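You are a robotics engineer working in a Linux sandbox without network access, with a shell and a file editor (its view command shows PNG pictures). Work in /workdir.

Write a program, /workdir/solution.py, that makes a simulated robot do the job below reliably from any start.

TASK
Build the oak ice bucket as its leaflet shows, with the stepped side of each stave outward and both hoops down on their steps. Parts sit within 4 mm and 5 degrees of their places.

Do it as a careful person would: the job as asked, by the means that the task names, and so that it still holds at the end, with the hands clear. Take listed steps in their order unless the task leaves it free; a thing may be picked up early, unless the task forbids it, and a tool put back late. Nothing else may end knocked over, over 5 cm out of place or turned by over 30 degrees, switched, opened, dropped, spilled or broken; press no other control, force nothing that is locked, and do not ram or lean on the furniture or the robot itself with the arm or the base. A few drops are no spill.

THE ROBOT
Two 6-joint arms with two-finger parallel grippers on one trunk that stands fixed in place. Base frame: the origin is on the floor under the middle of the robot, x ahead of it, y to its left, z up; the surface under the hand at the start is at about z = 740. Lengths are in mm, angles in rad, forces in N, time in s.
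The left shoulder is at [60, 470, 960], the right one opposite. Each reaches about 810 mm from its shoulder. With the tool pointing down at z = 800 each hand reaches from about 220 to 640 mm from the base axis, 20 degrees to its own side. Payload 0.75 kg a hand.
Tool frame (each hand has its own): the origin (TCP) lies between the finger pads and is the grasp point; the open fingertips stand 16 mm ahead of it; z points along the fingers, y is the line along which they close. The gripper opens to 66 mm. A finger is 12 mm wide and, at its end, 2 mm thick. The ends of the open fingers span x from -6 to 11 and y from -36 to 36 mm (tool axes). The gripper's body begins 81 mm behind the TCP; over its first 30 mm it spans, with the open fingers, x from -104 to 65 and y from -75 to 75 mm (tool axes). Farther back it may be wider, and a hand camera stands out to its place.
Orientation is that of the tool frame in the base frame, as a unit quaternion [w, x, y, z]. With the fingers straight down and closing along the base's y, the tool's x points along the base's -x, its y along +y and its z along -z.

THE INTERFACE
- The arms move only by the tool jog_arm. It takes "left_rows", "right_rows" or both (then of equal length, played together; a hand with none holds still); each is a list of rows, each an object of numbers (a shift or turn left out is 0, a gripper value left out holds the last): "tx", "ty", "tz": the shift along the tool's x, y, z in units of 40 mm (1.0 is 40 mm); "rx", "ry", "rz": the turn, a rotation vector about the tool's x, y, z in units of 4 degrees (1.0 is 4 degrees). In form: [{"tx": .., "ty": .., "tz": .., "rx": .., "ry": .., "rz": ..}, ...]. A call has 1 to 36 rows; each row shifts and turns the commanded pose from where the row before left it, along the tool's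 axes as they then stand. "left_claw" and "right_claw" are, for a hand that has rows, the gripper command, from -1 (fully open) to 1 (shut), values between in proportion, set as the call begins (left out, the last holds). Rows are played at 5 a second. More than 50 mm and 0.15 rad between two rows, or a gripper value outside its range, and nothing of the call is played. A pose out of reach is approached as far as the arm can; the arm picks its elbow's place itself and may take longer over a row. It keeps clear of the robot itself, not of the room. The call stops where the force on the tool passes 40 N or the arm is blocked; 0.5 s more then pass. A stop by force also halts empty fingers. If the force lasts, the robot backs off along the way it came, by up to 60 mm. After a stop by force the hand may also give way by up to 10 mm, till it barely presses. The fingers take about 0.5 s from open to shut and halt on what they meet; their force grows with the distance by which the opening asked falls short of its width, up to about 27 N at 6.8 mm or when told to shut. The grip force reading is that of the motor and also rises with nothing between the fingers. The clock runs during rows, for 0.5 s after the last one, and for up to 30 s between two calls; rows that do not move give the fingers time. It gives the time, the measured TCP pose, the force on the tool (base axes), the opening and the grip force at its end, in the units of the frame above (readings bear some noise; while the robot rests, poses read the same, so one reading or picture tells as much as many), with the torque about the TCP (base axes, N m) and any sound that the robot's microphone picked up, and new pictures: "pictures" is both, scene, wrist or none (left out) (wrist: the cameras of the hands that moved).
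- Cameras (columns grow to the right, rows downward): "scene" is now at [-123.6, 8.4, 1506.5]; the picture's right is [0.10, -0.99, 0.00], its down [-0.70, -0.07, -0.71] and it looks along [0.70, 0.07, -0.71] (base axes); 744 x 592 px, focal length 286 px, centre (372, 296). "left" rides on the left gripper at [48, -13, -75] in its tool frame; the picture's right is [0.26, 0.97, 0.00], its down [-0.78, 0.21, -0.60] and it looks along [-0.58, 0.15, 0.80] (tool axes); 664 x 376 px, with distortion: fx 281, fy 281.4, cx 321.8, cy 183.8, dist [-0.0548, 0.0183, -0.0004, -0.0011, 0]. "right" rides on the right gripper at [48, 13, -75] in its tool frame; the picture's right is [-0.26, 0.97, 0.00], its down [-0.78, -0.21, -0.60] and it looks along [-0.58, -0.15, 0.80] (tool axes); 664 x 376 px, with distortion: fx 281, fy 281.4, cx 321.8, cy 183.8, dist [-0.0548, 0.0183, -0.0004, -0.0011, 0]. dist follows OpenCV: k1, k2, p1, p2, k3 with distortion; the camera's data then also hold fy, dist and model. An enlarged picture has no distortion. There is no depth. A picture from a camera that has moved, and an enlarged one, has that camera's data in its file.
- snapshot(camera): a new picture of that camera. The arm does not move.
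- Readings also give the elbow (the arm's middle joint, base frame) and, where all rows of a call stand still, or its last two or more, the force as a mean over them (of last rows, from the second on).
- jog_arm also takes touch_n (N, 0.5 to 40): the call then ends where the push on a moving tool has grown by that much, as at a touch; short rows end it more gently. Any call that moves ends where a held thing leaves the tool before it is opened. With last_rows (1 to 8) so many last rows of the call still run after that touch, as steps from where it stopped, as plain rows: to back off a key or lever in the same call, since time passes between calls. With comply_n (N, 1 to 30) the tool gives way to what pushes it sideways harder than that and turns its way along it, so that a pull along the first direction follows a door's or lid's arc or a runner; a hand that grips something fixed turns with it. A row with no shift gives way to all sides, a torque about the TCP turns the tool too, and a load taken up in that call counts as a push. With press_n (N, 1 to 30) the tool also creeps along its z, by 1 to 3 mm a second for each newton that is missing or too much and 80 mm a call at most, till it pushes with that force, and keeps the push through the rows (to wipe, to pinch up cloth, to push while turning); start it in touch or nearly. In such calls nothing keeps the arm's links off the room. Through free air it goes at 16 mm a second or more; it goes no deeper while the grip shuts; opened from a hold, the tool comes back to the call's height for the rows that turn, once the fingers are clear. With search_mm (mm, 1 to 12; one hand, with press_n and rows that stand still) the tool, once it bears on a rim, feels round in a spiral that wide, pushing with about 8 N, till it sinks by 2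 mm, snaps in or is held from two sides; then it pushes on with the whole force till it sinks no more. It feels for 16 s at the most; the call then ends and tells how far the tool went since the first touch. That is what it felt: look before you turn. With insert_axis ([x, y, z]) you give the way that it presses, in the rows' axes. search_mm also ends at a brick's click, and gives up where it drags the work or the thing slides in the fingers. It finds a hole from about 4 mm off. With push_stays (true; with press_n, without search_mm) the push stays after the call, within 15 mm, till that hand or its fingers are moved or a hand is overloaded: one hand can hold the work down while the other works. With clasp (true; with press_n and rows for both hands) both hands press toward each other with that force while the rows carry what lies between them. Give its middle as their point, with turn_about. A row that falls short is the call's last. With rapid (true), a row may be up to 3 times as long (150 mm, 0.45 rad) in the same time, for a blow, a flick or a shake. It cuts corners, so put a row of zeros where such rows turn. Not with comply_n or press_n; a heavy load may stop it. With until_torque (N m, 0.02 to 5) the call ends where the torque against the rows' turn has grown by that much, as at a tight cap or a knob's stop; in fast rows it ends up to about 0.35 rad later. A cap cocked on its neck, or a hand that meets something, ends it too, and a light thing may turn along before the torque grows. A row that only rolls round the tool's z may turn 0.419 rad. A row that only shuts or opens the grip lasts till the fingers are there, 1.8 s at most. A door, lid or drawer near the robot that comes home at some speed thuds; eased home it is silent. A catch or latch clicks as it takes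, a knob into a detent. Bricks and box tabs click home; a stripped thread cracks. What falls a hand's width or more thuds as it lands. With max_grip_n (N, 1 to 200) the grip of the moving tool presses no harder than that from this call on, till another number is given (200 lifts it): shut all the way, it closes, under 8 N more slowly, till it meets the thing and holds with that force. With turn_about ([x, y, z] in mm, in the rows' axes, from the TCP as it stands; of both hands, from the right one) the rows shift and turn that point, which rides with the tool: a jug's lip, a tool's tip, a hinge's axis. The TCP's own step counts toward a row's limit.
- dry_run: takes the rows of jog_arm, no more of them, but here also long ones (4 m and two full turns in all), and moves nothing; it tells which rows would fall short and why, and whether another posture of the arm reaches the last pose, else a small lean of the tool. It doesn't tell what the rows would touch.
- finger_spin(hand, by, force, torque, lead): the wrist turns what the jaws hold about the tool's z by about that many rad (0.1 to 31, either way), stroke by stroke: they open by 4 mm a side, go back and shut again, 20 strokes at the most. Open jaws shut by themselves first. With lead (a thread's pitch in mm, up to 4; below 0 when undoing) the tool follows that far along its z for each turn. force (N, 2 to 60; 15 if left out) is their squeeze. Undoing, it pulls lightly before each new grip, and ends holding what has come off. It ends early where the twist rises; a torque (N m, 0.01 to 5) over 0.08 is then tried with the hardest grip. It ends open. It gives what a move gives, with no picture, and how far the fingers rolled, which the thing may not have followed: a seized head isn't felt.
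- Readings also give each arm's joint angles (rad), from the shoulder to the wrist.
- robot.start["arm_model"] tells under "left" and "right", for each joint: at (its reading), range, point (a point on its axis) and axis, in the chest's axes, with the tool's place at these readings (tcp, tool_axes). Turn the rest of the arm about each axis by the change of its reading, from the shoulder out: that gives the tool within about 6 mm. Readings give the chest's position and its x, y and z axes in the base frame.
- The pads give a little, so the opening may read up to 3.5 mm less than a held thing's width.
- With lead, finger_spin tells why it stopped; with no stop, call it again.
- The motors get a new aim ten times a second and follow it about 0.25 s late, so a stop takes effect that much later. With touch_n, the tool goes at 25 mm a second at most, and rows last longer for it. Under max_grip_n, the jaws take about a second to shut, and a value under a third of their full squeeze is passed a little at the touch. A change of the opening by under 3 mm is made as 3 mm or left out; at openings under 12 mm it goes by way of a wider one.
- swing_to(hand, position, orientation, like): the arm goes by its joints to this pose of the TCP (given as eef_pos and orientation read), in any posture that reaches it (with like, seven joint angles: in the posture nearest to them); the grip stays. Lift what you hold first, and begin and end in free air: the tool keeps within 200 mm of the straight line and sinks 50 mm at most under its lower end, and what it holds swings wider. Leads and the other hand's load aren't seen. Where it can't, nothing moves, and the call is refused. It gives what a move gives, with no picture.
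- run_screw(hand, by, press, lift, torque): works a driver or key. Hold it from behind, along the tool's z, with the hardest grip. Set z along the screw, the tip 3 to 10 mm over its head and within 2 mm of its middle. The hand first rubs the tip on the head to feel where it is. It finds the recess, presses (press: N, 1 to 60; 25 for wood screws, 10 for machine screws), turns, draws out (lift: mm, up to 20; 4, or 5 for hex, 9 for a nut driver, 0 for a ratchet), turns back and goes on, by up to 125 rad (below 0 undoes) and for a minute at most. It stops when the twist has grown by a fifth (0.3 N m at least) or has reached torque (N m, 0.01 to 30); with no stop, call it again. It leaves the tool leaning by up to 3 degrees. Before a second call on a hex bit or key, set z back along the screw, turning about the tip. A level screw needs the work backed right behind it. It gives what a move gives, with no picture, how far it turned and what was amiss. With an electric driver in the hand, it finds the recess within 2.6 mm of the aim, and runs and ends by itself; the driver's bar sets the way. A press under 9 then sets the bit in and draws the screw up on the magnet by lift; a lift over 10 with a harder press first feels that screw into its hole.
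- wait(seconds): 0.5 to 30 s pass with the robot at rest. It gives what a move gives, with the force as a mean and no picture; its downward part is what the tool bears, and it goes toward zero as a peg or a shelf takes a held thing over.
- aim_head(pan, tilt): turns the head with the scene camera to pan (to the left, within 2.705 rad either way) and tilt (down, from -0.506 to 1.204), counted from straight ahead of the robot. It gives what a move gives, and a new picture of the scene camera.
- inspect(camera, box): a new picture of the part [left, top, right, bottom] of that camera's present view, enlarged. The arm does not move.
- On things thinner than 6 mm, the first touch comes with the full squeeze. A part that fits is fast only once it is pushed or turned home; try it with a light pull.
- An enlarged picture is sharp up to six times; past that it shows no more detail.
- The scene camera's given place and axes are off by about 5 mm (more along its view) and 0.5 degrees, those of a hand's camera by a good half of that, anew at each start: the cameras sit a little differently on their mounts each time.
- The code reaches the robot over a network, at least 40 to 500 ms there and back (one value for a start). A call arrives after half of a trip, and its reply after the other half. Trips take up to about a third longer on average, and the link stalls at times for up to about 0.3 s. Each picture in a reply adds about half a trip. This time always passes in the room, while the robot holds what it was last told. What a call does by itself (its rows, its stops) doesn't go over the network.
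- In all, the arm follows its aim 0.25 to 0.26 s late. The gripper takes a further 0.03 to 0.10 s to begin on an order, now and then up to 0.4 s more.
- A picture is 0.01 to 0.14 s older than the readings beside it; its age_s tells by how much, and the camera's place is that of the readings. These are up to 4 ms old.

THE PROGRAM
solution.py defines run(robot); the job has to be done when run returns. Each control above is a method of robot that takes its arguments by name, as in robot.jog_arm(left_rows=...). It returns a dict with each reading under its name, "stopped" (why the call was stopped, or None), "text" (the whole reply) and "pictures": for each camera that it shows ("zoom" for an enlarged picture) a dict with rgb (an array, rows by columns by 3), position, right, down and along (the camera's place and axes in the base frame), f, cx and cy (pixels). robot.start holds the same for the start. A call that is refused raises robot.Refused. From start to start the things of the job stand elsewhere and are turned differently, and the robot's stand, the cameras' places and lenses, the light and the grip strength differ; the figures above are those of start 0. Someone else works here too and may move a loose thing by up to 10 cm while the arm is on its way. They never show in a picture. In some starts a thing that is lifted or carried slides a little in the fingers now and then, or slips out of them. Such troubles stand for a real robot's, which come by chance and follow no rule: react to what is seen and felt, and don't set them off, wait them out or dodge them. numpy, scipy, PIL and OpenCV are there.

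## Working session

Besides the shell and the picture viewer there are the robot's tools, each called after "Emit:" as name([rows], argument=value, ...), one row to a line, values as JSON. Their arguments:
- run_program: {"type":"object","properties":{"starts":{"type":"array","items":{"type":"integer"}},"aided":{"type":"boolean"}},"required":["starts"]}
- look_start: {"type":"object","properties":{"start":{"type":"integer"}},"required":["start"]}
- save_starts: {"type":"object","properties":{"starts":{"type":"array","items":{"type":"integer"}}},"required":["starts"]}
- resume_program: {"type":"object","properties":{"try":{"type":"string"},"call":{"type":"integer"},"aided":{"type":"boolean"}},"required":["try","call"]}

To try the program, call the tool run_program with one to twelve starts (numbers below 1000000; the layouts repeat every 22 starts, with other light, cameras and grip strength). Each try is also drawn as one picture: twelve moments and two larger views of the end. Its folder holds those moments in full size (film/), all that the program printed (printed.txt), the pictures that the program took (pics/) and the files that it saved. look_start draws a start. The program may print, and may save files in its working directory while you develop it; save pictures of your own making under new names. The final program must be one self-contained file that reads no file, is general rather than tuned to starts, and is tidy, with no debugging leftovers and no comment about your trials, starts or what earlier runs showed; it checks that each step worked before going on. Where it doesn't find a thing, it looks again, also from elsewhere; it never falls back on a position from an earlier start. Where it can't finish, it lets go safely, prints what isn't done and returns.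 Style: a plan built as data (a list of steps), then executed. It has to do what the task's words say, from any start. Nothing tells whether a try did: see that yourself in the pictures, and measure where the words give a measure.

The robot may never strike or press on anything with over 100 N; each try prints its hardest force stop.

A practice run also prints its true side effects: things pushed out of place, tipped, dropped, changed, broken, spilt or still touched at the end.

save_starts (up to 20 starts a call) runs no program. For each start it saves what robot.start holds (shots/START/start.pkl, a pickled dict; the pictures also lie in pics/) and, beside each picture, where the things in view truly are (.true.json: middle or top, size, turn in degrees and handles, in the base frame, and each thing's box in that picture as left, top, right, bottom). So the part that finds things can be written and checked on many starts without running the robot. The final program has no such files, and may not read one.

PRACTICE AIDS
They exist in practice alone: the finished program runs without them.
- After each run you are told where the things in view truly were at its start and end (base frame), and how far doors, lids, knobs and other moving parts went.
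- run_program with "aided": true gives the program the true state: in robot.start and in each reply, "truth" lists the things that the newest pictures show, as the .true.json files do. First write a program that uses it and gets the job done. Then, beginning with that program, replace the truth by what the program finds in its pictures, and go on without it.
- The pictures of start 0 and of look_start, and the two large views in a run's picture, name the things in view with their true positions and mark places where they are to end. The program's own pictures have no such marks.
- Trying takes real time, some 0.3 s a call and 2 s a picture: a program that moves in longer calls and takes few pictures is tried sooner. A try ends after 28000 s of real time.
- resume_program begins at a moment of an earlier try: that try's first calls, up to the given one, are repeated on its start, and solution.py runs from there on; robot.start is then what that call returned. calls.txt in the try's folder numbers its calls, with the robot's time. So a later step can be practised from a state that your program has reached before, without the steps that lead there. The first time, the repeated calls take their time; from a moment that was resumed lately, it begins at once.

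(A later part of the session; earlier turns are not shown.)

Emit:
run_program(starts=[0,1,2,3,5,6,7,8,9])

```text
start 0: the program ran to its end; ended at 962 s after 515 calls; force stops 0; side effects: none; picture: runs/019_start0/film.png
truly, at the start (base frame, mm): bucket bottom middle [526.0, 29.0, 753.0], turned -96.0 degrees; oak stave middle [479.0, 325.0, 771.0], turned 98.0 degrees; oak stave middle [553.0, 405.0, 760.0], turned -53.0 degrees; oak stave middle [482.0, 243.0, 812.0], turned -90.0 degrees; oak stave middle [482.0, 192.0, 812.0], turned -90.0 degrees; oak stave middle [611.0, 456.0, 746.0], turned 112.0 degrees; oak stave middle [609.0, 392.0, 762.0], turned -36.0 degrees; oak stave middle [356.0, 330.0, 747.0], turned 152.0 degrees; oak stave middle [379.0, 274.0, 751.0], turned -160.0 degrees; oak stave middle [633.0, 348.0, 812.0], turned -90.0 degrees; oak stave middle [454.0, 288.0, 762.0], turned -86.0 degrees; oak stave middle [632.0, 244.0, 812.0], turned -90.0 degrees; oak stave middle [650.0, 97.0, 747.0], turned -149.0 degrees; black hoop middle [608.0, -189.0, 757.0], turned -91.0 degrees; brass hoop middle [452.0, -347.0, 757.0], turned -91.0 degrees; steel liner middle [614.0, -354.0, 802.0], turned -91.0 degrees
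truly, at the end (base frame, mm): bucket bottom middle [437.0, 42.0, 753.0], turned -91.0 degrees; oak stave middle [479.0, 325.0, 771.0], turned 98.0 degrees; oak stave middle [553.0, 405.0, 760.0], turned -52.0 degrees; oak stave middle [501.0, 41.0, 814.0], turned 89.0 degrees; oak stave middle [494.0, 73.0, 814.0], turned 119.0 degrees; oak stave middle [611.0, 456.0, 746.0], turned 112.0 degrees; oak stave middle [610.0, 392.0, 762.0], turned -36.0 degrees; oak stave middle [356.0, 330.0, 747.0], turned 152.0 degrees; oak stave middle [379.0, 274.0, 751.0], turned -160.0 degrees; oak stave middle [471.0, 97.0, 814.0], turned 149.0 degrees; oak stave middle [454.0, 288.0, 762.0], turned -86.0 degrees; oak stave middle [435.0, 75.0, 773.0], turned 3.0 degrees; oak stave middle [650.0, 97.0, 747.0], turned -149.0 degrees; black hoop middle [608.0, -189.0, 757.0], turned -91.0 degrees; brass hoop middle [452.0, -347.0, 757.0], turned -91.0 degrees; steel liner middle [614.0, -354.0, 802.0], turned -91.0 degrees
FAILED stave 4
filled 3 mounted 0 t 962 calls 515 cpu 93

start 1: the program ran to its end; ended at 2216 s after 1232 calls; force stops 0; side effects: bu stave4 on the floor; picture: runs/019_start1/film.png
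truly, at the start (base frame, mm): bucket bottom middle [555.0, 77.0, 753.0], turned -80.0 degrees; oak stave middle [452.0, 347.0, 768.0], turned -143.0 degrees; oak stave middle [544.0, 420.0, 753.0], turned -178.0 degrees; oak stave middle [391.0, 274.0, 760.0], turned 96.0 degrees; oak stave middle [505.0, 421.0, 768.0], turned 120.0 degrees; oak stave middle [376.0, 417.0, 752.0], turned 147.0 degrees; oak stave middle [304.0, 482.0, 747.0], turned 93.0 degrees; oak stave middle [489.0, 287.0, 770.0], turned 176.0 degrees; oak stave middle [577.0, 242.0, 768.0], turned -102.0 degrees; oak stave middle [695.0, 407.0, 756.0], turned -97.0 degrees; oak stave middle [582.0, 347.0, 812.0], turned -89.0 degrees; oak stave middle [595.0, 307.0, 769.0], turned 78.0 degrees; oak stave middle [528.0, 321.0, 770.0], turned 25.0 degrees; black hoop middle [599.0, -120.0, 757.0], turned -173.0 degrees; brass hoop middle [365.0, -289.0, 757.0], turned 81.0 degrees; steel liner middle [596.0, -304.0, 802.0], turned -90.0 degrees
truly, at the end (base frame, mm): bucket bottom middle [379.0, 82.0, 753.0], turned -76.0 degrees; oak stave middle [394.0, 20.0, 814.0], turned 14.0 degrees; oak stave middle [317.0, 100.0, 814.0], turned -106.0 degrees; oak stave middle [361.0, 20.0, 814.0], turned -16.0 degrees; oak stave middle [-90.0, -245.0, 16.0], turned 66.0 degrees; oak stave middle [364.0, 145.0, 814.0], turned -167.0 degrees; oak stave middle [332.0, 38.0, 814.0], turned -46.0 degrees; oak stave middle [424.0, 36.0, 814.0], turned 44.0 degrees; oak stave middle [426.0, 127.0, 814.0], turned 134.0 degrees; oak stave middle [397.0, 144.0, 814.0], turned 164.0 degrees; oak stave middle [441.0, 64.0, 814.0], turned 74.0 degrees; oak stave middle [442.0, 97.0, 814.0], turned 104.0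 degrees; oak stave middle [335.0, 129.0, 814.0], turned -137.0 degrees; black hoop middle [599.0, -120.0, 757.0], turned -173.0 degrees; brass hoop middle [365.0, -289.0, 757.0], turned 81.0 degrees; steel liner middle [596.0, -304.0, 802.0], turned -90.0 degrees
FAILED stave 12
filled 11 mounted 0 t 2215 calls 1232 cpu 255

start 2: the program ran to its end; ended at 2632 s after 1542 calls; force stops 0; side effects: bu lid is still touched; picture: runs/019_start2/film.png
truly, at the start (base frame, mm): bucket bottom middle [439.0, 112.0, 753.0], turned 51.0 degrees; oak stave middle [555.0, 502.0, 756.0], turned -81.0 degrees; oak stave middle [307.0, 225.0, 756.0], turned 139.0 degrees; oak stave middle [635.0, 252.0, 767.0], turned 87.0 degrees; oak stave middle [460.0, 431.0, 775.0], turned -110.0 degrees; oak stave middle [451.0, 376.0, 771.0], turned -62.0 degrees; oak stave middle [332.0, 341.0, 748.0], turned 178.0 degrees; oak stave middle [469.0, 304.0, 773.0], turned 95.0 degrees; oak stave middle [555.0, 303.0, 771.0], turned -101.0 degrees; oak stave middle [345.0, 400.0, 765.0], turned 88.0 degrees; oak stave middle [533.0, 396.0, 812.0], turned -90.0 degrees; oak stave middle [533.0, 345.0, 812.0], turned -89.0 degrees; oak stave middle [333.0, 484.0, 746.0], turned 165.0 degrees; black hoop middle [537.0, -90.0, 757.0], turned -90.0 degrees; brass hoop middle [327.0, -257.0, 757.0], turned -172.0 degrees; steel liner middle [545.0, -255.0, 802.0], turned -90.0 degrees
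truly, at the end (base frame, mm): bucket bottom middle [390.0, 119.0, 753.0], turned 55.0 degrees; oak stave middle [363.0, 178.0, 814.0], turned -155.0 degrees; oak stave middle [427.0, 172.0, 814.0], turned 145.0 degrees; oak stave middle [417.0, 60.0, 814.0], turned 25.0 degrees; oak stave middle [448.0, 146.0, 814.0], turned 115.0 degrees; oak stave middle [396.0, 183.0, 814.0], turned 175.0 degrees; oak stave middle [337.0, 156.0, 814.0], turned -125.0 degrees; oak stave middle [384.0, 55.0, 814.0], turned -6.0 degrees; oak stave middle [454.0, 113.0, 814.0], turned 85.0 degrees; oak stave middle [442.0, 82.0, 814.0], turned 55.0 degrees; oak stave middle [353.0, 66.0, 814.0], turned -36.0 degrees; oak stave middle [331.0, 92.0, 814.0], turned -65.0 degrees; oak stave middle [325.0, 125.0, 814.0], turned -95.0 degrees; black hoop middle [390.0, 119.0, 793.0], turned -48.0 degrees; brass hoop middle [389.0, 119.0, 853.0], turned -59.0 degrees; steel liner middle [388.0, 119.0, 820.0], turned 3.0 degrees
FAILED lid
filled 12 mounted 3 t 2631 calls 1542 cpu 287

start 3: the program ran to its end; ended at 1703 s after 1117 calls; force stops 0; side effects: none; picture: runs/019_start3/film.png
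truly, at the start (base frame, mm): bucket bottom middle [520.0, -19.0, 753.0], turned -8.0 degrees; oak stave middle [336.0, 327.0, 750.0], turned 142.0 degrees; oak stave middle [460.0, 373.0, 747.0], turned -59.0 degrees; oak stave middle [464.0, 181.0, 779.0], turned -88.0 degrees; oak stave middle [277.0, 199.0, 746.0], turned -108.0 degrees; oak stave middle [458.0, 298.0, 812.0], turned -91.0 degrees; oak stave middle [526.0, 114.0, 769.0], turned 170.0 degrees; oak stave middle [402.0, 45.0, 746.0], turned 24.0 degrees; oak stave middle [420.0, 311.0, 760.0], turned 7.0 degrees; oak stave middle [502.0, 309.0, 752.0], turned -3.0 degrees; oak stave middle [532.0, 194.0, 779.0], turned -112.0 degrees; oak stave middle [343.0, 217.0, 757.0], turned 30.0 degrees; oak stave middle [448.0, 155.0, 771.0], turned 89.0 degrees; black hoop middle [548.0, -243.0, 757.0], turned -92.0 degrees; brass hoop middle [390.0, -398.0, 757.0], turned -92.0 degrees; steel liner middle [551.0, -408.0, 802.0], turned -92.0 degrees
truly, at the end (base frame, mm): bucket bottom middle [376.0, -18.0, 753.0], turned -11.0 degrees; oak stave middle [313.0, -5.0, 814.0], turned -101.0 degrees; oak stave middle [356.0, 44.0, 814.0], turned -161.0 degrees; oak stave middle [425.0, -60.0, 814.0], turned 49.0 degrees; oak stave middle [334.0, -66.0, 814.0], turned -42.0 degrees; oak stave middle [419.0, 31.0, 814.0], turned 138.0 degrees; oak stave middle [363.0, -81.0, 814.0], turned -12.0 degrees; oak stave middle [437.0, 3.0, 814.0], turned 108.0 degrees; oak stave middle [389.0, 45.0, 814.0], turned 168.0 degrees; oak stave middle [328.0, 25.0, 814.0], turned -131.0 degrees; oak stave middle [439.0, -30.0, 814.0], turned 79.0 degrees; oak stave middle [314.0, -39.0, 814.0], turned -71.0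 degrees; oak stave middle [396.0, -79.0, 814.0], turned 19.0 degrees; black hoop middle [375.0, -17.0, 793.0], turned -75.0 degrees; brass hoop middle [375.0, -18.0, 853.0], turned -33.0 degrees; bucket lid middle [375.0, -17.0, 888.0], turned -106.0 degrees
filled 12 mounted 4 t 1702 calls 1117 cpu 229

start 5: the program ran to its end; ended at 1746 s after 1136 calls; force stops 0; side effects: none; picture: runs/019_start5/film.png
truly, at the start (base frame, mm): bucket bottom middle [564.0, 45.0, 753.0], turned -111.0 degrees; oak stave middle [433.0, 348.0, 812.0], turned -92.0 degrees; oak stave middle [514.0, 328.0, 772.0], turned -78.0 degrees; oak stave middle [426.0, 187.0, 771.0], turned 89.0 degrees; oak stave middle [599.0, 385.0, 757.0], turned 84.0 degrees; oak stave middle [416.0, 432.0, 746.0], turned -134.0 degrees; oak stave middle [465.0, 278.0, 774.0], turned 3.0 degrees; oak stave middle [665.0, 296.0, 746.0], turned 34.0 degrees; oak stave middle [322.0, 214.0, 746.0], turned -80.0 degrees; oak stave middle [412.0, 329.0, 765.0], turned -179.0 degrees; oak stave middle [647.0, 428.0, 747.0], turned -77.0 degrees; oak stave middle [358.0, 344.0, 756.0], turned 23.0 degrees; oak stave middle [526.0, 261.0, 768.0], turned -142.0 degrees; black hoop middle [581.0, -155.0, 757.0], turned -90.0 degrees; brass hoop middle [426.0, -314.0, 757.0], turned -90.0 degrees; steel liner middle [588.0, -320.0, 802.0], turned -90.0 degrees
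truly, at the end (base frame, mm): bucket bottom middle [374.0, 43.0, 753.0], turned -110.0 degrees; oak stave middle [437.0, 54.0, 814.0], turned 101.0 degrees; oak stave middle [363.0, 106.0, 814.0], turned -170.0 degrees; oak stave middle [386.0, -21.0, 814.0], turned 11.0 degrees; oak stave middle [423.0, 84.0, 814.0], turned 131.0 degrees; oak stave middle [325.0, 1.0, 814.0], turned -49.0 degrees; oak stave middle [396.0, 103.0, 814.0], turned 161.0 degrees; oak stave middle [332.0, 92.0, 814.0], turned -140.0 degrees; oak stave middle [353.0, -18.0, 814.0], turned -19.0 degrees; oak stave middle [313.0, 64.0, 814.0], turned -110.0 degrees; oak stave middle [311.0, 31.0, 814.0], turned -80.0 degrees; oak stave middle [416.0, -6.0, 814.0], turned 40.0 degrees; oak stave middle [435.0, 21.0, 814.0], turned 70.0 degrees; black hoop middle [374.0, 42.0, 793.0], turned -108.0 degrees; brass hoop middle [374.0, 42.0, 853.0], turned 22.0 degrees; steel liner middle [375.0, 41.0, 820.0], turned 23.0 degrees
filled 12 mounted 4 t 1746 calls 1136 cpu 234

start 6: the program ran to its end; ended at 2202 s after 1443 calls; force stops 0; side effects: none; picture: runs/019_start6/film.png
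truly, at the start (base frame, mm): bucket bottom middle [552.0, 23.0, 753.0], turned 114.0 degrees; oak stave middle [401.0, 285.0, 761.0], turned 51.0 degrees; oak stave middle [467.0, 449.0, 746.0], turned 178.0 degrees; oak stave middle [500.0, 294.0, 768.0], turned 137.0 degrees; oak stave middle [334.0, 428.0, 746.0], turned -126.0 degrees; oak stave middle [310.0, 245.0, 746.0], turned -70.0 degrees; oak stave middle [500.0, 400.0, 758.0], turned 149.0 degrees; oak stave middle [508.0, 244.0, 812.0], turned -90.0 degrees; oak stave middle [561.0, 360.0, 804.0], turned 76.0 degrees; oak stave middle [585.0, 348.0, 812.0], turned -90.0 degrees; oak stave middle [623.0, 243.0, 761.0], turned 121.0 degrees; oak stave middle [355.0, 210.0, 753.0], turned -140.0 degrees; oak stave middle [652.0, 101.0, 746.0], turned 18.0 degrees; black hoop middle [587.0, -190.0, 757.0], turned -90.0 degrees; brass hoop middle [433.0, -350.0, 757.0], turned -90.0 degrees; steel liner middle [595.0, -355.0, 802.0], turned -90.0 degrees
truly, at the end (base frame, mm): bucket bottom middle [391.0, 28.0, 753.0], turned 118.0 degrees; oak stave middle [456.0, 26.0, 814.0], turned 88.0 degrees; oak stave middle [389.0, -36.0, 814.0], turned -2.0 degrees; oak stave middle [446.0, -6.0, 814.0], turned 57.0 degrees; oak stave middle [334.0, -2.0, 814.0], turned -64.0 degrees; oak stave middle [362.0, 85.0, 814.0], turned -153.0 degrees; oak stave middle [357.0, -26.0, 814.0], turned -32.0 degrees; oak stave middle [449.0, 59.0, 814.0], turned 118.0 degrees; oak stave middle [426.0, 83.0, 814.0], turned 148.0 degrees; oak stave middle [394.0, 93.0, 814.0], turned 177.0 degrees; oak stave middle [337.0, 63.0, 814.0], turned -123.0 degrees; oak stave middle [422.0, -29.0, 814.0], turned 28.0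 degrees; oak stave middle [536.0, 79.0, 748.0], turned -178.0 degrees; black hoop middle [587.0, -190.0, 757.0], turned -90.0 degrees; brass hoop middle [433.0, -350.0, 757.0], turned -90.0 degrees; steel liner middle [595.0, -355.0, 802.0], turned -90.0 degrees
FAILED stave 12
filled 11 mounted 0 t 2202 calls 1443 cpu 292

start 7: the program ran to its end; ended at 1609 s after 1147 calls; force stops 0; side effects: none; picture: runs/019_start7/film.png
truly, at the start (base frame, mm): bucket bottom middle [520.0, 15.0, 753.0], turned -87.0 degrees; oak stave middle [402.0, 374.0, 762.0], turned 80.0 degrees; oak stave middle [433.0, 296.0, 812.0], turned -90.0 degrees; oak stave middle [443.0, 134.0, 747.0], turned -100.0 degrees; oak stave middle [322.0, 290.0, 746.0], turned -91.0 degrees; oak stave middle [507.0, 349.0, 812.0], turned -90.0 degrees; oak stave middle [556.0, 150.0, 751.0], turned 10.0 degrees; oak stave middle [520.0, 295.0, 771.0], turned -126.0 degrees; oak stave middle [611.0, 267.0, 768.0], turned -63.0 degrees; oak stave middle [542.0, 444.0, 747.0], turned 26.0 degrees; oak stave middle [583.0, 296.0, 812.0], turned -90.0 degrees; oak stave middle [458.0, 351.0, 764.0], turned 174.0 degrees; oak stave middle [674.0, 153.0, 751.0], turned -103.0 degrees; black hoop middle [589.0, -189.0, 757.0], turned -93.0 degrees; brass hoop middle [426.0, -341.0, 757.0], turned -93.0 degrees; steel liner middle [578.0, -370.0, 802.0], turned -4.0 degrees
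truly, at the end (base frame, mm): bucket bottom middle [394.0, 18.0, 753.0], turned -83.0 degrees; oak stave middle [453.0, -7.0, 814.0], turned 68.0 degrees; oak stave middle [445.0, 57.0, 814.0], turned 127.0 degrees; oak stave middle [330.0, 10.0, 814.0], turned -83.0 degrees; oak stave middle [402.0, -46.0, 814.0], turned 7.0 degrees; oak stave middle [458.0, 26.0, 814.0], turned 98.0 degrees; oak stave middle [368.0, -41.0, 814.0], turned -23.0 degrees; oak stave middle [355.0, 70.0, 814.0], turned -145.0 degrees; oak stave middle [433.0, -33.0, 814.0], turned 37.0 degrees; oak stave middle [335.0, 44.0, 814.0], turned -113.0 degrees; oak stave middle [419.0, 78.0, 814.0], turned 157.0 degrees; oak stave middle [386.0, 82.0, 814.0], turned -174.0 degrees; oak stave middle [343.0, -21.0, 814.0], turned -53.0 degrees; black hoop middle [394.0, 18.0, 793.0], turned -4.0 degrees; brass hoop middle [394.0, 18.0, 853.0], turned 1.0 degrees; bucket lid middle [393.0, 19.0, 888.0], turned 60.0 degrees
filled 12 mounted 4 t 1609 calls 1147 cpu 233

start 8: the program ran to its end; ended at 1470 s after 915 calls; force stops 0; side effects: none; picture: runs/019_start8/film.png
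truly, at the start (base frame, mm): bucket bottom middle [414.0, -19.0, 753.0], turned -94.0 degrees; oak stave middle [426.0, 274.0, 766.0], turned 158.0 degrees; oak stave middle [281.0, 260.0, 746.0], turned -57.0 degrees; oak stave middle [383.0, 194.0, 812.0], turned -90.0 degrees; oak stave middle [422.0, 82.0, 747.0], turned 90.0 degrees; oak stave middle [522.0, 400.0, 747.0], turned 1.0 degrees; oak stave middle [274.0, 184.0, 746.0], turned -76.0 degrees; oak stave middle [462.0, 186.0, 771.0], turned -102.0 degrees; oak stave middle [570.0, 322.0, 765.0], turned -54.0 degrees; oak stave middle [570.0, 231.0, 774.0], turned -136.0 degrees; oak stave middle [464.0, 143.0, 768.0], turned 85.0 degrees; oak stave middle [533.0, 194.0, 812.0], turned -90.0 degrees; oak stave middle [548.0, 58.0, 747.0], turned 105.0 degrees; black hoop middle [551.0, -209.0, 757.0], turned -2.0 degrees; brass hoop middle [386.0, -395.0, 757.0], turned -90.0 degrees; steel liner middle [548.0, -400.0, 802.0], turned -90.0 degrees
truly, at the end (base frame, mm): bucket bottom middle [415.0, -19.0, 753.0], turned -94.0 degrees; oak stave middle [420.0, 46.0, 814.0], turned 176.0 degrees; oak stave middle [410.0, -83.0, 814.0], turned -4.0 degrees; oak stave middle [473.0, 9.0, 814.0], turned 116.0 degrees; oak stave middle [416.0, 80.0, 747.0], turned 109.0 degrees; oak stave middle [443.0, -77.0, 814.0], turned 26.0 degrees; oak stave middle [378.0, -71.0, 814.0], turned -35.0 degrees; oak stave middle [387.0, 40.0, 814.0], turned -155.0 degrees; oak stave middle [468.0, -55.0, 814.0], turned 56.0 degrees; oak stave middle [479.0, -23.0, 814.0], turned 87.0 degrees; oak stave middle [362.0, 18.0, 814.0], turned -124.0 degrees; oak stave middle [451.0, 34.0, 814.0], turned 146.0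 degrees; oak stave middle [382.0, 187.0, 771.0], turned 102.0 degrees; black hoop middle [551.0, -209.0, 757.0], turned -2.0 degrees; brass hoop middle [386.0, -395.0, 757.0], turned -90.0 degrees; steel liner middle [548.0, -400.0, 802.0], turned -90.0 degrees
FAILED stave 11
filled 10 mounted 0 t 1470 calls 915 cpu 210

start 9: the program ran to its end; ended at 1749 s after 1112 calls; force stops 0; side effects: none; picture: runs/019_start9/film.png
truly, at the start (base frame, mm): bucket bottom middle [408.0, 8.0, 753.0], turned 99.0 degrees; oak stave middle [573.0, 364.0, 765.0], turned -74.0 degrees; oak stave middle [454.0, 263.0, 781.0], turned -104.0 degrees; oak stave middle [467.0, 187.0, 771.0], turned -90.0 degrees; oak stave middle [378.0, 271.0, 769.0], turned 56.0 degrees; oak stave middle [621.0, 287.0, 751.0], turned -99.0 degrees; oak stave middle [421.0, 365.0, 753.0], turned -178.0 degrees; oak stave middle [481.0, 457.0, 747.0], turned -20.0 degrees; oak stave middle [339.0, 157.0, 749.0], turned 13.0 degrees; oak stave middle [517.0, 232.0, 808.0], turned 83.0 degrees; oak stave middle [295.0, 272.0, 751.0], turned 78.0 degrees; oak stave middle [535.0, 244.0, 812.0], turned -90.0 degrees; oak stave middle [580.0, 164.0, 750.0], turned -28.0 degrees; black hoop middle [520.0, -184.0, 757.0], turned -88.0 degrees; brass hoop middle [371.0, -349.0, 757.0], turned -88.0 degrees; steel liner middle [533.0, -348.0, 802.0], turned -88.0 degrees
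truly, at the end (base frame, mm): bucket bottom middle [408.0, 8.0, 753.0], turned 99.0 degrees; oak stave middle [448.0, -42.0, 814.0], turned 39.0 degrees; oak stave middle [468.0, -15.0, 814.0], turned 68.0 degrees; oak stave middle [418.0, -56.0, 814.0], turned 10.0 degrees; oak stave middle [472.0, 18.0, 814.0], turned 100.0 degrees; oak stave middle [345.0, -2.0, 814.0], turned -81.0 degrees; oak stave middle [368.0, 58.0, 814.0], turned -142.0 degrees; oak stave middle [399.0, 72.0, 814.0], turned -172.0 degrees; oak stave middle [358.0, -33.0, 814.0], turned -51.0 degrees; oak stave middle [459.0, 48.0, 814.0], turned 129.0 degrees; oak stave middle [385.0, -53.0, 814.0], turned -21.0 degrees; oak stave middle [432.0, 68.0, 814.0], turned 158.0 degrees; oak stave middle [348.0, 32.0, 814.0], turned -112.0 degrees; black hoop middle [409.0, 8.0, 793.0], turned -64.0 degrees; brass hoop middle [408.0, 7.0, 853.0], turned 2.0 degrees; bucket lid middle [408.0, 8.0, 888.0], turned 171.0 degrees
filled 12 mounted 4 t 1749 calls 1112 cpu 223
```

```bash
cd /workdir; ls; wc -l src/*.py dev/*.py; cat solution.py; ls runs | tail -20
```

```text
dev
pics
runs
shots
solution.py
src
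start0
   230 src/p10_geometry.py
   341 src/p20_vision.py
   196 src/p30_parts.py
   169 src/p35_staves.py
   307 src/p40_robot.py
    70 src/p45_calibration.py
   224 src/p50_grips.py
   211 src/p55_bench.py
   304 src/p60_staves.py
    95 src/p65_bottom.py
   176 src/p70_rounds.py
    65 src/p90_plan.py
     6 dev/build.py
    15 dev/cal.py
    22 dev/cal2.py
    30 dev/cal3.py
    44 dev/cal4.py
    29 dev/dbg.py
   107 dev/det.py
    18 dev/edge0.py
    21 dev/evaldet.py
    27 dev/exp.py
    51 dev/geom.py
    19 dev/geom2.py
   124 dev/harness.py
    91 dev/kin.py
    15 dev/plotramp.py
    45 dev/see.py
     9 dev/show.py
     9 dev/stiff.py
    10 dev/t2.py
    15 dev/t3.py
     6 dev/t_bottom.py
     7 dev/t_p2.py
    12 dev/t_pick.py
    10 dev/t_round.py
   151 dev/vis.py
    25 dev/x1.py
  3306 total
import sys; sys.path.insert(0,'/workdir/dev')
import harness
def run(robot): harness.main(robot)
015_start16
015_start18
015_start2
015_start3
015_start5
015_start6
015_start7
016_start0
016_start8
017_start0
018_start8
019_start0
019_start1
019_start2
019_start3
019_start5
019_start6
019_start7
019_start8
019_start9
```

```bash
cd /workdir; cat src/p10*.py src/p20*.py
```

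```text
"""Builds the oak ice bucket: twelve staves, two hoops, the liner and the lid.

Lengths are in mm, angles in rad, poses are 4 x 4 matrices in the base frame.
"""
import collections
import contextlib
import copy
import functools
import itertools
from dataclasses import dataclass, field

import cv2
import numpy as np
from scipy.spatial import ConvexHull, cKDTree
from scipy.spatial.transform import Rotation

# ---------------------------------------------------------------- geometry

UP = np.array([0.0, 0.0, 1.0])


def rot(vector):
    return cv2.Rodrigues(np.asarray(vector, float))[0]


def rot_x(angle):
    return rot([angle, 0, 0])


def rot_y(angle):
    return rot([0, angle, 0])


def rot_z(angle):
    return rot([0, 0, angle])


def rotvec(R):
    return Rotation.from_matrix(R).as_rotvec()


def frame(R=None, origin=(0, 0, 0)):
    T = np.eye(4)
    T[:3, 3] = origin
    if R is not None:
        T[:3, :3] = R
    return T


def shift(x=0.0, y=0.0, z=0.0):
    return frame(None, (x, y, z))


def inv(T):
    return frame(T[:3, :3].T, -T[:3, :3].T @ T[:3, 3])


def apply(T, points):
    return np.asarray(points, float) @ T[:3, :3].T + T[:3, 3]


def norm(v):
    return np.linalg.norm(v, axis=-1)


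def unit(v):
    v = np.asarray(v, float)
    return v / norm(v)[..., None]


def heading(v):
    return np.arctan2(v[1], v[0])


def nudge(T, x):
    """Poses shifted by x[:3] and turned about their origins by x[3:], in base axes."""
    T = T.copy()
    T[..., :3, 3] += x[..., :3]
    T[..., :3, :3] = Rotation.from_rotvec(x[..., 3:]).as_matrix() @ T[..., :3, :3]
    return T


def difference(A, B):
    """The nudge that takes pose A to pose B."""
    return np.r_[B[:3, 3] - A[:3, 3], rotvec(B[:3, :3] @ A[:3, :3].T)]


def alike(A, B, distance, angle):
    d = difference(A, B)
    return norm(d[:3]) < distance and norm(d[3:]) < angle


def about(point, R):
    """The motion that turns by R about a point."""
    return frame(R, point - R @ point)


def between(A, B, step=12.0, turn=0.06):
    """Poses along the straight way from A (left out) to B."""
    d = difference(A, B)
    count = max(1, int(np.ceil(max(norm(d[:3]) / step, norm(d[3:]) / turn))))
    return [nudge(A, d * i / count) for i in range(1, count + 1)]


def adjust(misfits, prior, tolerances):
    """The unknowns, about as large as `prior`, that make the misfits small; outliers count little."""
    x = np.zeros(len(prior))
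    for tolerance in tolerances:
        error = np.ravel(misfits(x * prior))
        J = np.array([np.ravel(misfits((x + 1e-4 * step) * prior)) - error for step in np.eye(len(x))]) / 1e-4
        weighted = J / (1 + (error / tolerance) ** 2)
        x -= np.linalg.solve(weighted @ J.T + np.eye(len(x)), weighted @ error + x)
    return x * prior


def ring(radius, z, count=48):
    angles = np.linspace(0, 2 * np.pi, count + 1)
    return np.c_[radius * np.cos(angles), radius * np.sin(angles), np.full(count + 1, z)]


def drum(centre, radius, low, high, count=12):
    return np.r_[ring(radius, low, count), ring(radius, high, count)] + [centre[0], centre[1], 0]


def corners(x, y, z):
    return np.array(list(itertools.product(x, y, z)), float)


def sides(hull):
    """The planes that bound a convex body, as outward normal and offset."""
    planes = ConvexHull(hull).equations
    return np.float32(planes[np.unique(planes[:, :3].round(3), axis=0, return_index=True)[1]])


def surface(hulls, step=4.0):
    """Points spread over the faces of convex bodies."""
    points = []
    for hull in hulls:
        for a, b, c in hull[ConvexHull(hull).simplices]:
            count = int(max(norm(a - b), norm(b - c), norm(c - a)) / step) + 1
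            i, j = np.triu_indices(count + 1)
            points.append(a + np.outer(j / count, b - a) + np.outer(i / count, c - b))
    points = np.concatenate(points)
    return np.float32(points[np.unique(np.rint(points / step), axis=0, return_index=True)[1]])


class Body:
    """Convex pieces that move together."""

    def __init__(self, hulls):
        self.vertices = np.concatenate(hulls)
        planes = [sides(hull) for hull in hulls]
        self.sides = np.array([np.resize(some, (max(map(len, planes)), 4)) for some in planes])

    def gap(self, T, cloud, limit=50.0):
        """How far the body at pose T stays from the points, up to a limit; below 0 if it takes some in."""
        M = np.float32(inv(T))
        local = M[:3, :3] @ cloud.T + M[:3, 3:]
        low, high = self.vertices.min(0)[:, None] - limit, self.vertices.max(0)[:, None] + limit
        local = local[:, ((local > low) & (local < high)).all(0)]
        return (self.sides[..., :3] @ local + self.sides[..., 3:]).max(1).min(initial=limit)

    def height(self, T):
        return (T[..., 2, :3] @ self.vertices.T).min(-1) + T[..., 2, 3]


# -------------------------------------------------------------- kinematics

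SIDE = {"left": 1, "right": -1}
UPPER_ARM, ELBOW_BEND, FOREARM, HAND = np.hypot(60, 300), np.arctan2(60, 300), 300.0, 200.0
JOINT_LOW = np.array([-3.05, -1.81, 0.035, -3.05, -1.83, -3.05])
JOINT_HIGH = np.array([3.05, 1.22, 3.10, 3.05, 2.19, 3.05])


def shoulder(side):
    return np.array([60.0, 470.0 * side, 960.0])


def chain(side, q):
    """The tool's pose, and a point and the axis of each joint."""
    base = shoulder(side)
    R1 = rot_z(-side * q[0])
    R2 = R1 @ rot_y(q[1])
    R3 = R2 @ rot_y(q[2] - np.pi / 2)
    R4 = R3 @ rot_x(-side * q[3])
    R5 = R4 @ rot_y(q[4])
    R6 = R5 @ rot_x(-side * q[5])
    elbow = base + R2 @ [60, 0, 300]
    wrist = elbow + FOREARM * R3[:, 0]
    tool = frame(np.array([-R6[:, 2], R6[:, 1], R6[:, 0]]).T, wrist + HAND * R6[:, 0])
    axes = [-side * R1[:, 2], R1[:, 1], R1[:, 1], -side * R3[:, 0], R4[:, 1], -side * R5[:, 0]]
    return tool, np.array([base, base, elbow, wrist, wrist, wrist]), np.array(axes)


def forward(side, q):
    return chain(side, q)[0]


def postures(side, T):
    """All joint angles, elbow up, that put the tool at T."""
    d = T[:3, 3] - HAND * T[:3, 2] - shoulder(side)
    reach = norm(d)
    if not 120 < reach < UPPER_ARM + FOREARM - 0.2:
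        return []
    waist = heading(d)
    lift = (np.pi / 2 - np.arctan2(d[2], np.hypot(d[0], d[1])) - ELBOW_BEND
            - np.arccos((UPPER_ARM ** 2 + reach ** 2 - FOREARM ** 2) / (2 * UPPER_ARM * reach)))
    elbow = np.arccos((reach ** 2 - UPPER_ARM ** 2 - FOREARM ** 2) / (2 * UPPER_ARM * FOREARM)) + ELBOW_BEND
    M = (rot_z(waist) @ rot_y(lift + elbow - np.pi / 2)).T @ (T[:3, [2, 1, 0]] * [1, 1, -1])
    found = [np.array([-side * waist, lift, elbow,
                       -side * np.arctan2(flip * M[1, 0], -flip * M[2, 0]),
                       flip * np.arccos(min(1.0, max(-1.0, M[0, 0]))),
                       -side * np.arctan2(flip * M[0, 1], flip * M[0, 2])]) for flip in (1, -1)]
    return [q for q in found if (q > JOINT_LOW).all() and (q < JOINT_HIGH).all()]


def nearest_posture(side, T, like):
    return min(postures(side, T), key=lambda q: np.abs(q - like).sum(), default=None)


def gravity_torque(side, q):
    """Rough torque of the arm's own weight about each joint, in N m."""
    tool, points, axes = chain(side, q)
    links = [(0.8, (points[1] + points[2]) / 2, 2), (0.7, (points[2] + points[3]) / 2, 3),
             (0.8, apply(tool, [-12, 0, -120]), 6)]
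    torque = np.zeros(6)
    for mass, centre, count in links:
        lever = centre - points[:count]
        torque[:count] += 9.81e-3 * mass * (lever[:, 0] * axes[:count, 1] - lever[:, 1] * axes[:count, 0])
    return torque
from p10_geometry import *
# ------------------------------------------------------------ edge matching

BINS = 16


def edge_kernel(angle):
    y, x = np.mgrid[-7:8, -7:8]
    across = x * np.cos(angle) + y * np.sin(angle)
    along = y * np.cos(angle) - x * np.sin(angle)
    kernel = across * np.exp(-0.5 * (across / 0.8) ** 2 - 0.5 * (along / 2.6) ** 2)
    return np.float32(kernel / (kernel * across).sum())


KERNELS = [edge_kernel(k * np.pi / BINS) for k in range(BINS)]


def peak_offset(before, peak, after):
    return 0.5 * (before - after) / np.minimum(before - 2 * peak + after, -1e-9)


def given_pose(picture):
    U, _, V = np.linalg.svd(np.c_[picture["right"], picture["down"], picture["along"]])
    return frame(U @ V, picture["position"])


class Camera:
    """A pinhole camera at a pose."""

    def __init__(self, picture, pose):
        self.height, self.width = picture["rgb"].shape[:2]
        self.f = picture["f"]
        self.centre = np.array([picture["cx"], picture["cy"]]) - 0.5
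        self.pose = pose

    @property
    def eye(self):
        return self.pose[:3, 3]

    def project(self, points):
        X = apply(inv(self.pose), points)
        return X[..., :2] / np.maximum(X[..., 2:], 5) * self.f + self.centre

    def rays(self, pixels):
        flat = (np.asarray(pixels) - self.centre) / self.f
        return unit(np.concatenate([flat, np.ones(flat.shape[:-1] + (1,))], -1) @ self.pose[:3, :3].T)

    def on_plane(self, pixels, z):
        rays = self.rays(pixels)
        return self.eye + rays * ((z - self.eye[2]) / np.minimum(rays[..., 2], -1e-3))[..., None]

    def scale(self, point):
        """Pixels to the millimetre at a point."""
        return self.f / ((point - self.eye) @ self.pose[:3, 2])

    def depths(self, hulls):
        """For every second pixel, how far off the nearest of these convex bodies is."""
        depth = np.full(((self.height + 1) // 2, (self.width + 1) // 2), np.inf, np.float32)
        for hull in hulls:
            local = apply(inv(self.pose), hull)
            pixels = self.project(hull) / 2
            low, high = np.clip([pixels.min(0), pixels.max(0) + 2], 0, depth.shape[::-1]).astype(int)
            if local[:, 2].max() < 5 or (low == high).any():
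                continue
            u, v = (np.float32((2 * np.arange(low[n], high[n]) + 0.5 - self.centre[n]) / self.f) for n in (0, 1))
            enter, leave = np.float32(1), np.float32(1e4)
            for a, b, c, d in sides(local):
                slope = a * u + (b * v + c)[:, None]
                cross = -d / np.where(slope == 0, 1e-9, slope)
                enter = np.where(slope < 0, np.maximum(enter, cross), enter)
                leave = np.where(slope < 0, leave, np.minimum(leave, cross))
            patch = depth[low[1]:high[1], low[0]:high[0]]
            np.minimum(patch, enter, out=patch, where=enter < leave)
        return depth


class View(Camera):
    """An undistorted picture reduced to its sharp edges; `hiders` are bodies to leave out."""

    def __init__(self, picture, pose, hiders=()):
        super().__init__(picture, pose)
        self.rgb = picture["rgb"]
        self.given = given_pose(picture)
        self.depth = self.depths(hiders)
        self.hidden = np.isfinite(self.depth).repeat(2, 0).repeat(2, 1)[:self.height, :self.width]
        self._find_edges()
        self._index_edges()

    def behind(self, hulls):
        """This view, knowing that these bodies hide what lies behind them."""
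        view = copy.copy(self)
        view.depth = np.minimum(self.depth, self.depths(hulls))
        return view

    def moved(self, motion):
        view = copy.copy(self)
        view.pose = motion @ self.pose
        return view

    def besides(self, shape, T):
        """This view without what a thing hides, and without the thing's own edges."""
        view = self.behind(shape.placed(T))
        match = Match(self, shape, T[None])
        seen = match.length[0] > 0
        if seen.any():
            samples = np.c_[match.x[0], match.y[0]][seen]
            normals = np.c_[match.nx[0], match.ny[0]][seen]
            scale = match.scale[0, seen].mean()
            distance, near = cKDTree(samples).query(self.place, k=4, distance_upper_bound=4 * scale + 1)
            near = np.minimum(near, len(samples) - 1)
            across = np.abs(((self.place[:, None] - samples[near]) * normals[near]).sum(-1))
            parallel = np.abs((self.normal[:, None] * normals[near]).sum(-1)) > 0.95
            own = (np.isfinite(distance) & parallel & (across < 0.8 + 0.7 * scale)).any(1)
            view.weight = np.where(own, 0.2 * self.weight, self.weight)
        return view

    def _find_edges(self):
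        grey = np.sqrt(np.float32(self.rgb) @ np.float32([0.35, 0.5, 0.15]) + 12)
        response = np.array([cv2.filter2D(grey, -1, kernel) for kernel in KERNELS])
        noise = 1.48 * np.median(np.abs(response[2::4, ::3, ::3]))
        strong = np.maximum(response.max(0), -response.min(0)) > max(2 * noise, 0.02)
        y, x = np.array(np.nonzero((strong & ~self.hidden)[5:-5, 5:-5])) + 5
        size = np.abs(response[:, y, x])
        k, n = size.argmax(0), np.arange(len(x))
        peak, sign = size[k, n], np.sign(response[k, y, x])
        angle = (k + peak_offset(size[k - 1, n], peak, size[(k + 1) % BINS, n])) * np.pi / BINS

        def beside(across, along=0):
            u = x + across * np.cos(angle) - along * np.sin(angle)
            v = y + across * np.sin(angle) + along * np.cos(angle)
            i, j = v.astype(int), u.astype(int)
            u, v = u - j, v - i
            return sign * ((response[k, i, j] * (1 - u) + response[k, i, j + 1] * u) * (1 - v)
                           + (response[k, i + 1, j] * (1 - u) + response[k, i + 1, j + 1] * u) * v)

        before, after = beside(-1), beside(1)
        crest = (peak >= before) & (peak > after)
        x, y, k, peak, sign, angle, before, after = (
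            a[crest] for a in (x, y, k, peak, sign, angle, before, after))
        flanks = np.array([beside(-2.2), beside(2.2)])
        sharpness = (peak - np.maximum(0, np.minimum(flanks, peak).mean(0))) / np.hypot(2.6 * noise, 0.07)
        halo = (flanks.min(0) < -3.5 * peak) | (np.minimum(beside(0, -3), beside(0, 3)) < 0.25 * peak)
        weight = sharpness ** 3 / (1 + sharpness ** 3) * ~halo
        keep = np.nonzero(weight > max(0.35, np.sort(weight)[-60000:].min(initial=1)))[0]
        normal = np.c_[np.cos(angle), np.sin(angle)]
        place = np.c_[x, y] + normal * peak_offset(before, peak, after)[:, None]
        # Edge 0 stands for "none near".
        self.pixel = np.r_[[[0, 0]], np.c_[x, y][keep]]
        self.place = np.float32(np.r_[[[-999, -999]], place[keep]])
        self.normal = np.float32(np.r_[[[1, 0]], normal[keep]])
        self.angle, self.weight, self.contrast = (
            np.float32(np.r_[0, a[keep]]) for a in (angle % np.pi, weight, peak))

    def _index_edges(self):
        self.nearest = np.zeros((BINS, self.height, self.width), np.uint16)
        self.density = np.zeros((BINS, self.height // 4 + 1, self.width // 4 + 1), np.float32)
        for k in range(BINS):
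            parallel = np.abs((self.angle * BINS / np.pi - k + BINS / 2) % BINS - BINS / 2) < 1.25
            parallel[0] = True
            edges = np.nonzero(parallel)[0]
            x, y = self.pixel[edges].T
            blank = np.ones((self.height, self.width), np.uint8)
            blank[y, x] = 0
            labels = cv2.distanceTransformWithLabels(blank, cv2.DIST_L2, 3, labelType=cv2.DIST_LABEL_PIXEL)[1]
            self.nearest[k] = np.r_[0, edges][labels]
            np.add.at(self.density[k], (y // 4, x // 4), self.weight[edges] / 16)
            self.density[k] = cv2.GaussianBlur(self.density[k], (0, 0), 2.5)


class Shape:
    """Samples along a solid's edges, with a table of the directions from which each is seen.

    A line is (points, window); a window (nx, ny, nz, low, high) limits the cosine between
    that normal and the way to the eye. Edges that fall within `merge` mm count as one.
    With `windowed`, the windows alone say what is seen.
    """

    def __init__(self, lines, hulls, step=4.0, merge=0.0, windowed=False):
        samples, windows = [], []
        for points, window in lines:
            for a, b in itertools.pairwise(np.array(points, float)):
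                count = max(1, round(norm(b - a) / step))
                samples += [np.r_[a + (b - a) * (i + 0.5) / count, unit(b - a), norm(b - a) / count]
                            for i in range(count)]
                windows += [window or (0, 0, 0, -1, 1)] * count
        samples, windows = np.float32(samples), np.float32(windows)
        self.points, self.tangents, self.lengths = samples[:, :3].copy(), samples[:, 3:6].copy(), samples[:, 6]
        self.hulls = [np.array(hull, float) for hull in hulls]
        turn, tilt = (np.mgrid[-36:36, 0:60].reshape(2, -1) + 0.5) * [[np.pi / 36], [np.pi / 60]]
        ways = np.float32(np.c_[np.cos(turn) * np.sin(tilt), np.sin(turn) * np.sin(tilt), np.cos(tilt)])
        facing = ways @ windows[:, :3].T
        seen = (facing > windows[:, 3]) & (facing < windows[:, 4])
        for hull in [] if windowed else self.hulls:
            seen &= self._misses(hull, ways)
        self.seen = np.float32(seen)
        if merge:
            self.seen /= 1 + self._doubles(ways, step, merge)
        self.seen = np.float16(self.seen)

    def _misses(self, hull, ways):
        enter = np.full((len(ways), len(self.points)), 0.3, np.float32)
        leave = np.full_like(enter, 1e4)
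        for plane in sides(hull):
            slope = ways @ plane[:3]
            slope[np.abs(slope) < 1e-5] = 1e-5
            cross = -(self.points @ plane[:3] + plane[3] + 0.12) / slope[:, None]
            enter[slope < 0] = np.maximum(enter[slope < 0], cross[slope < 0])
            leave[slope > 0] = np.minimum(leave[slope > 0], cross[slope > 0])
        return enter >= leave

    def _doubles(self, ways, step, merge):
        apart = self.points[:, None] - self.points
        along = np.abs((apart * self.tangents).sum(2))
        i, j = np.nonzero((np.abs(self.tangents @ self.tangents.T) > 0.9) & (along < 0.75 * step)
                          & (norm(apart) < 40) & (norm(np.cross(apart, self.tangents)) > 0.3))
        doubles = np.zeros_like(self.seen)
        for a, b in zip(i, j):
            gap = (ways @ np.cross(self.tangents[a], apart[a, b])) ** 2
            gap /= np.maximum(1 - (ways @ self.tangents[a]) ** 2, 1e-3)
            overlap = min(1, 0.35 * (self.lengths[a] + self.lengths[b]) / (along[a, b] + 0.5 * step))
            doubles[:, a] += self.seen[:, b] * np.exp(-gap / merge ** 2) * overlap
        return doubles

    def visible(self, eyes):
        d = eyes[:, None] - self.points
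        turn = np.minimum((np.arctan2(d[..., 1], d[..., 0]) + np.pi) * (36 / np.pi), 71).astype(int)
        tilt = np.minimum(np.arctan2(np.hypot(d[..., 0], d[..., 1]), d[..., 2]) * (60 / np.pi), 59).astype(int)
        return np.float32(self.seen[turn * 60 + tilt, np.arange(len(self.points))])

    def placed(self, T):
        return [apply(T, hull) for hull in self.hulls]


class Assembly(Shape):
    """Shapes matched as one; a part is (shape, pose, how much its edges count)."""

    def __init__(self, parts):
        self.parts = parts
        self.points = np.float32(np.concatenate([apply(T, shape.points) for shape, T, _ in parts]))
        self.tangents = np.float32(np.concatenate([shape.tangents @ T[:3, :3].T for shape, T, _ in parts]))
        self.lengths = np.concatenate([shape.lengths * share for shape, _, share in parts])
        self.hulls = [hull for shape, T, _ in parts for hull in shape.placed(T)]

    def visible(self, eyes):
        return np.concatenate([shape.visible(apply(inv(T), eyes)) for shape, T, _ in self.parts], 1)


class Match:
    """A shape at n poses, projected into a view; each sample paired with the nearest like edge."""

    def __init__(self, view, shape, poses):
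        self.view = view
        M = np.float32(inv(view.pose) @ poses)
        back = M[:, :3, :3].transpose(0, 2, 1)
        self.lever = shape.points @ back
        X, D = self.lever + M[:, None, :3, 3], shape.tangents @ back
        depth = np.maximum(X[..., 2], 10)
        self.u, self.v, self.scale = X[..., 0] / depth, X[..., 1] / depth, np.float32(view.f) / depth
        du, dv = D[..., 0] - self.u * D[..., 2], D[..., 1] - self.v * D[..., 2]
        length = np.hypot(du, dv) + 1e-6
        self.nx, self.ny = -dv / length, du / length
        self.x = self.u * np.float32(view.f) + np.float32(view.centre[0])
        self.y = self.v * np.float32(view.f) + np.float32(view.centre[1])
        i = np.clip(self.y + 0.5, 0, view.height - 1).astype(int)
        j = np.clip(self.x + 0.5, 0, view.width - 1).astype(int)
        k = np.rint(np.arctan2(self.ny, self.nx) * (BINS / np.pi)).astype(int) % BINS
        self.cell = k, i // 4, j // 4
        self.visible = shape.visible(-(back @ M[:, :3, 3:])[..., 0])
        inside = ((i > 5) & (i < view.height - 6) & (j > 5) & (j < view.width - 6) & ~view.hidden[i, j]
                  & (depth < view.depth[i // 2, j // 2] + 3))
        self.length = self.visible * inside * shape.lengths * np.minimum(length, 1)
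        edge = view.nearest[k, i, j]
        dx, dy = view.place[edge, 0] - self.x, view.place[edge, 1] - self.y
        self.error = dx * self.nx + dy * self.ny
        self.miss = self.error ** 2 + 0.5 * np.maximum(np.abs(dy * self.nx - dx * self.ny) - 1.5, 0) ** 2
        self.strength = view.weight[edge]

    def normal_equations(self, sigma):
        """Robust least squares for a nudge of each pose, with edges trusted to sigma mm."""
        variance = np.maximum((sigma * self.scale) ** 2, 0.6)
        weight = 0.1 * self.length * self.strength / variance / (1 + self.miss / variance) ** 2
        slope = np.stack([self.nx, self.ny, -self.nx * self.u - self.ny * self.v], -1) * self.scale[..., None]
        R = np.float32(self.view.pose[:3, :3].T)
        J = np.concatenate([slope @ R, np.cross(self.lever, slope) @ R], -1)
        weighted = (J * weight[..., None]).transpose(0, 2, 1)
        return weighted @ J, (weighted @ self.error[..., None])[..., 0]

    def hits(self, sigma):
        return self.strength * np.exp(-0.5 * self.miss / np.maximum(sigma * self.scale, 0.7) ** 2)

    def score(self, sigma):
        """Log odds that the edges come from the shape and not from chance."""
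        chance = np.minimum(self.view.density[self.cell] * 2.5 * np.maximum(sigma * self.scale, 0.7) + 0.06, 1)
        return (self.length * np.log(0.45 + 0.55 * self.hits(sigma) / chance)).sum(-1)


LOOSE = (8, 8, 8, 0.2, 0.2, 0.2)
LEVEL = (8, 8, 0.01, 1e-5, 1e-5, 0.1)
FINE = (2, 1.2, 0.8, 0.5, 0.4, 0.3)


def refine(views, shape, poses, sigmas=FINE, freedom=LOOSE):
    """The poses drawn onto the edges, by no more than about `freedom`."""
    stiffness, moved = 1 / np.square(freedom), np.zeros((len(poses), 6))
    for sigma in sigmas:
        H, b = np.diag(stiffness), -stiffness * moved
        for view in views:
            dH, db = Match(view, shape, poses).normal_equations(sigma)
            H, b = H + dH, b + db
        step = np.linalg.solve(H, b[..., None])[..., 0]
        poses, moved = nudge(poses, step), moved + step
    return poses


def score(views, shape, poses, sigma=0.4):
    return sum(Match(view, shape, poses).score(sigma) for view in views)


def support(views, shape, T):
    """The share of a shape's visible edges that the views show at this pose."""
    matches = [Match(view, shape, T[None]) for view in views]
    return sum((m.length * m.hits(0.5)).sum() for m in matches) / (40 + sum(m.length.sum() for m in matches))


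def fit(views, shape, guess, spread, tries=24, rounds=2, freedom=LOOSE):
    """The best pose within about `spread` of the guess, and its score."""
    rng = np.random.default_rng(0)
    for n in range(rounds):
        jumps = rng.normal(size=(tries, 6)) * spread * np.linspace(0, 1, tries)[:, None] / (1 + n)
        poses = refine(views, shape, nudge(np.repeat(guess[None], tries, 0), jumps), freedom=freedom)
        scores = score(views, shape, poses)
        guess = poses[scores.argmax()]
    return guess, scores.max()


def search(views, shape, poses, freedom=LOOSE, count=40):
    """The best pose near any of many, and its score."""
    rough = np.concatenate([score(views, shape, part, 2.0) for part in np.array_split(poses, len(poses) // 300 + 1)])
    poses = refine(views, shape, poses[np.argsort(-rough)[:count]], (3,) + FINE, freedom)
    scores = score(views, shape, poses)
    return poses[scores.argmax()], scores.max()
```

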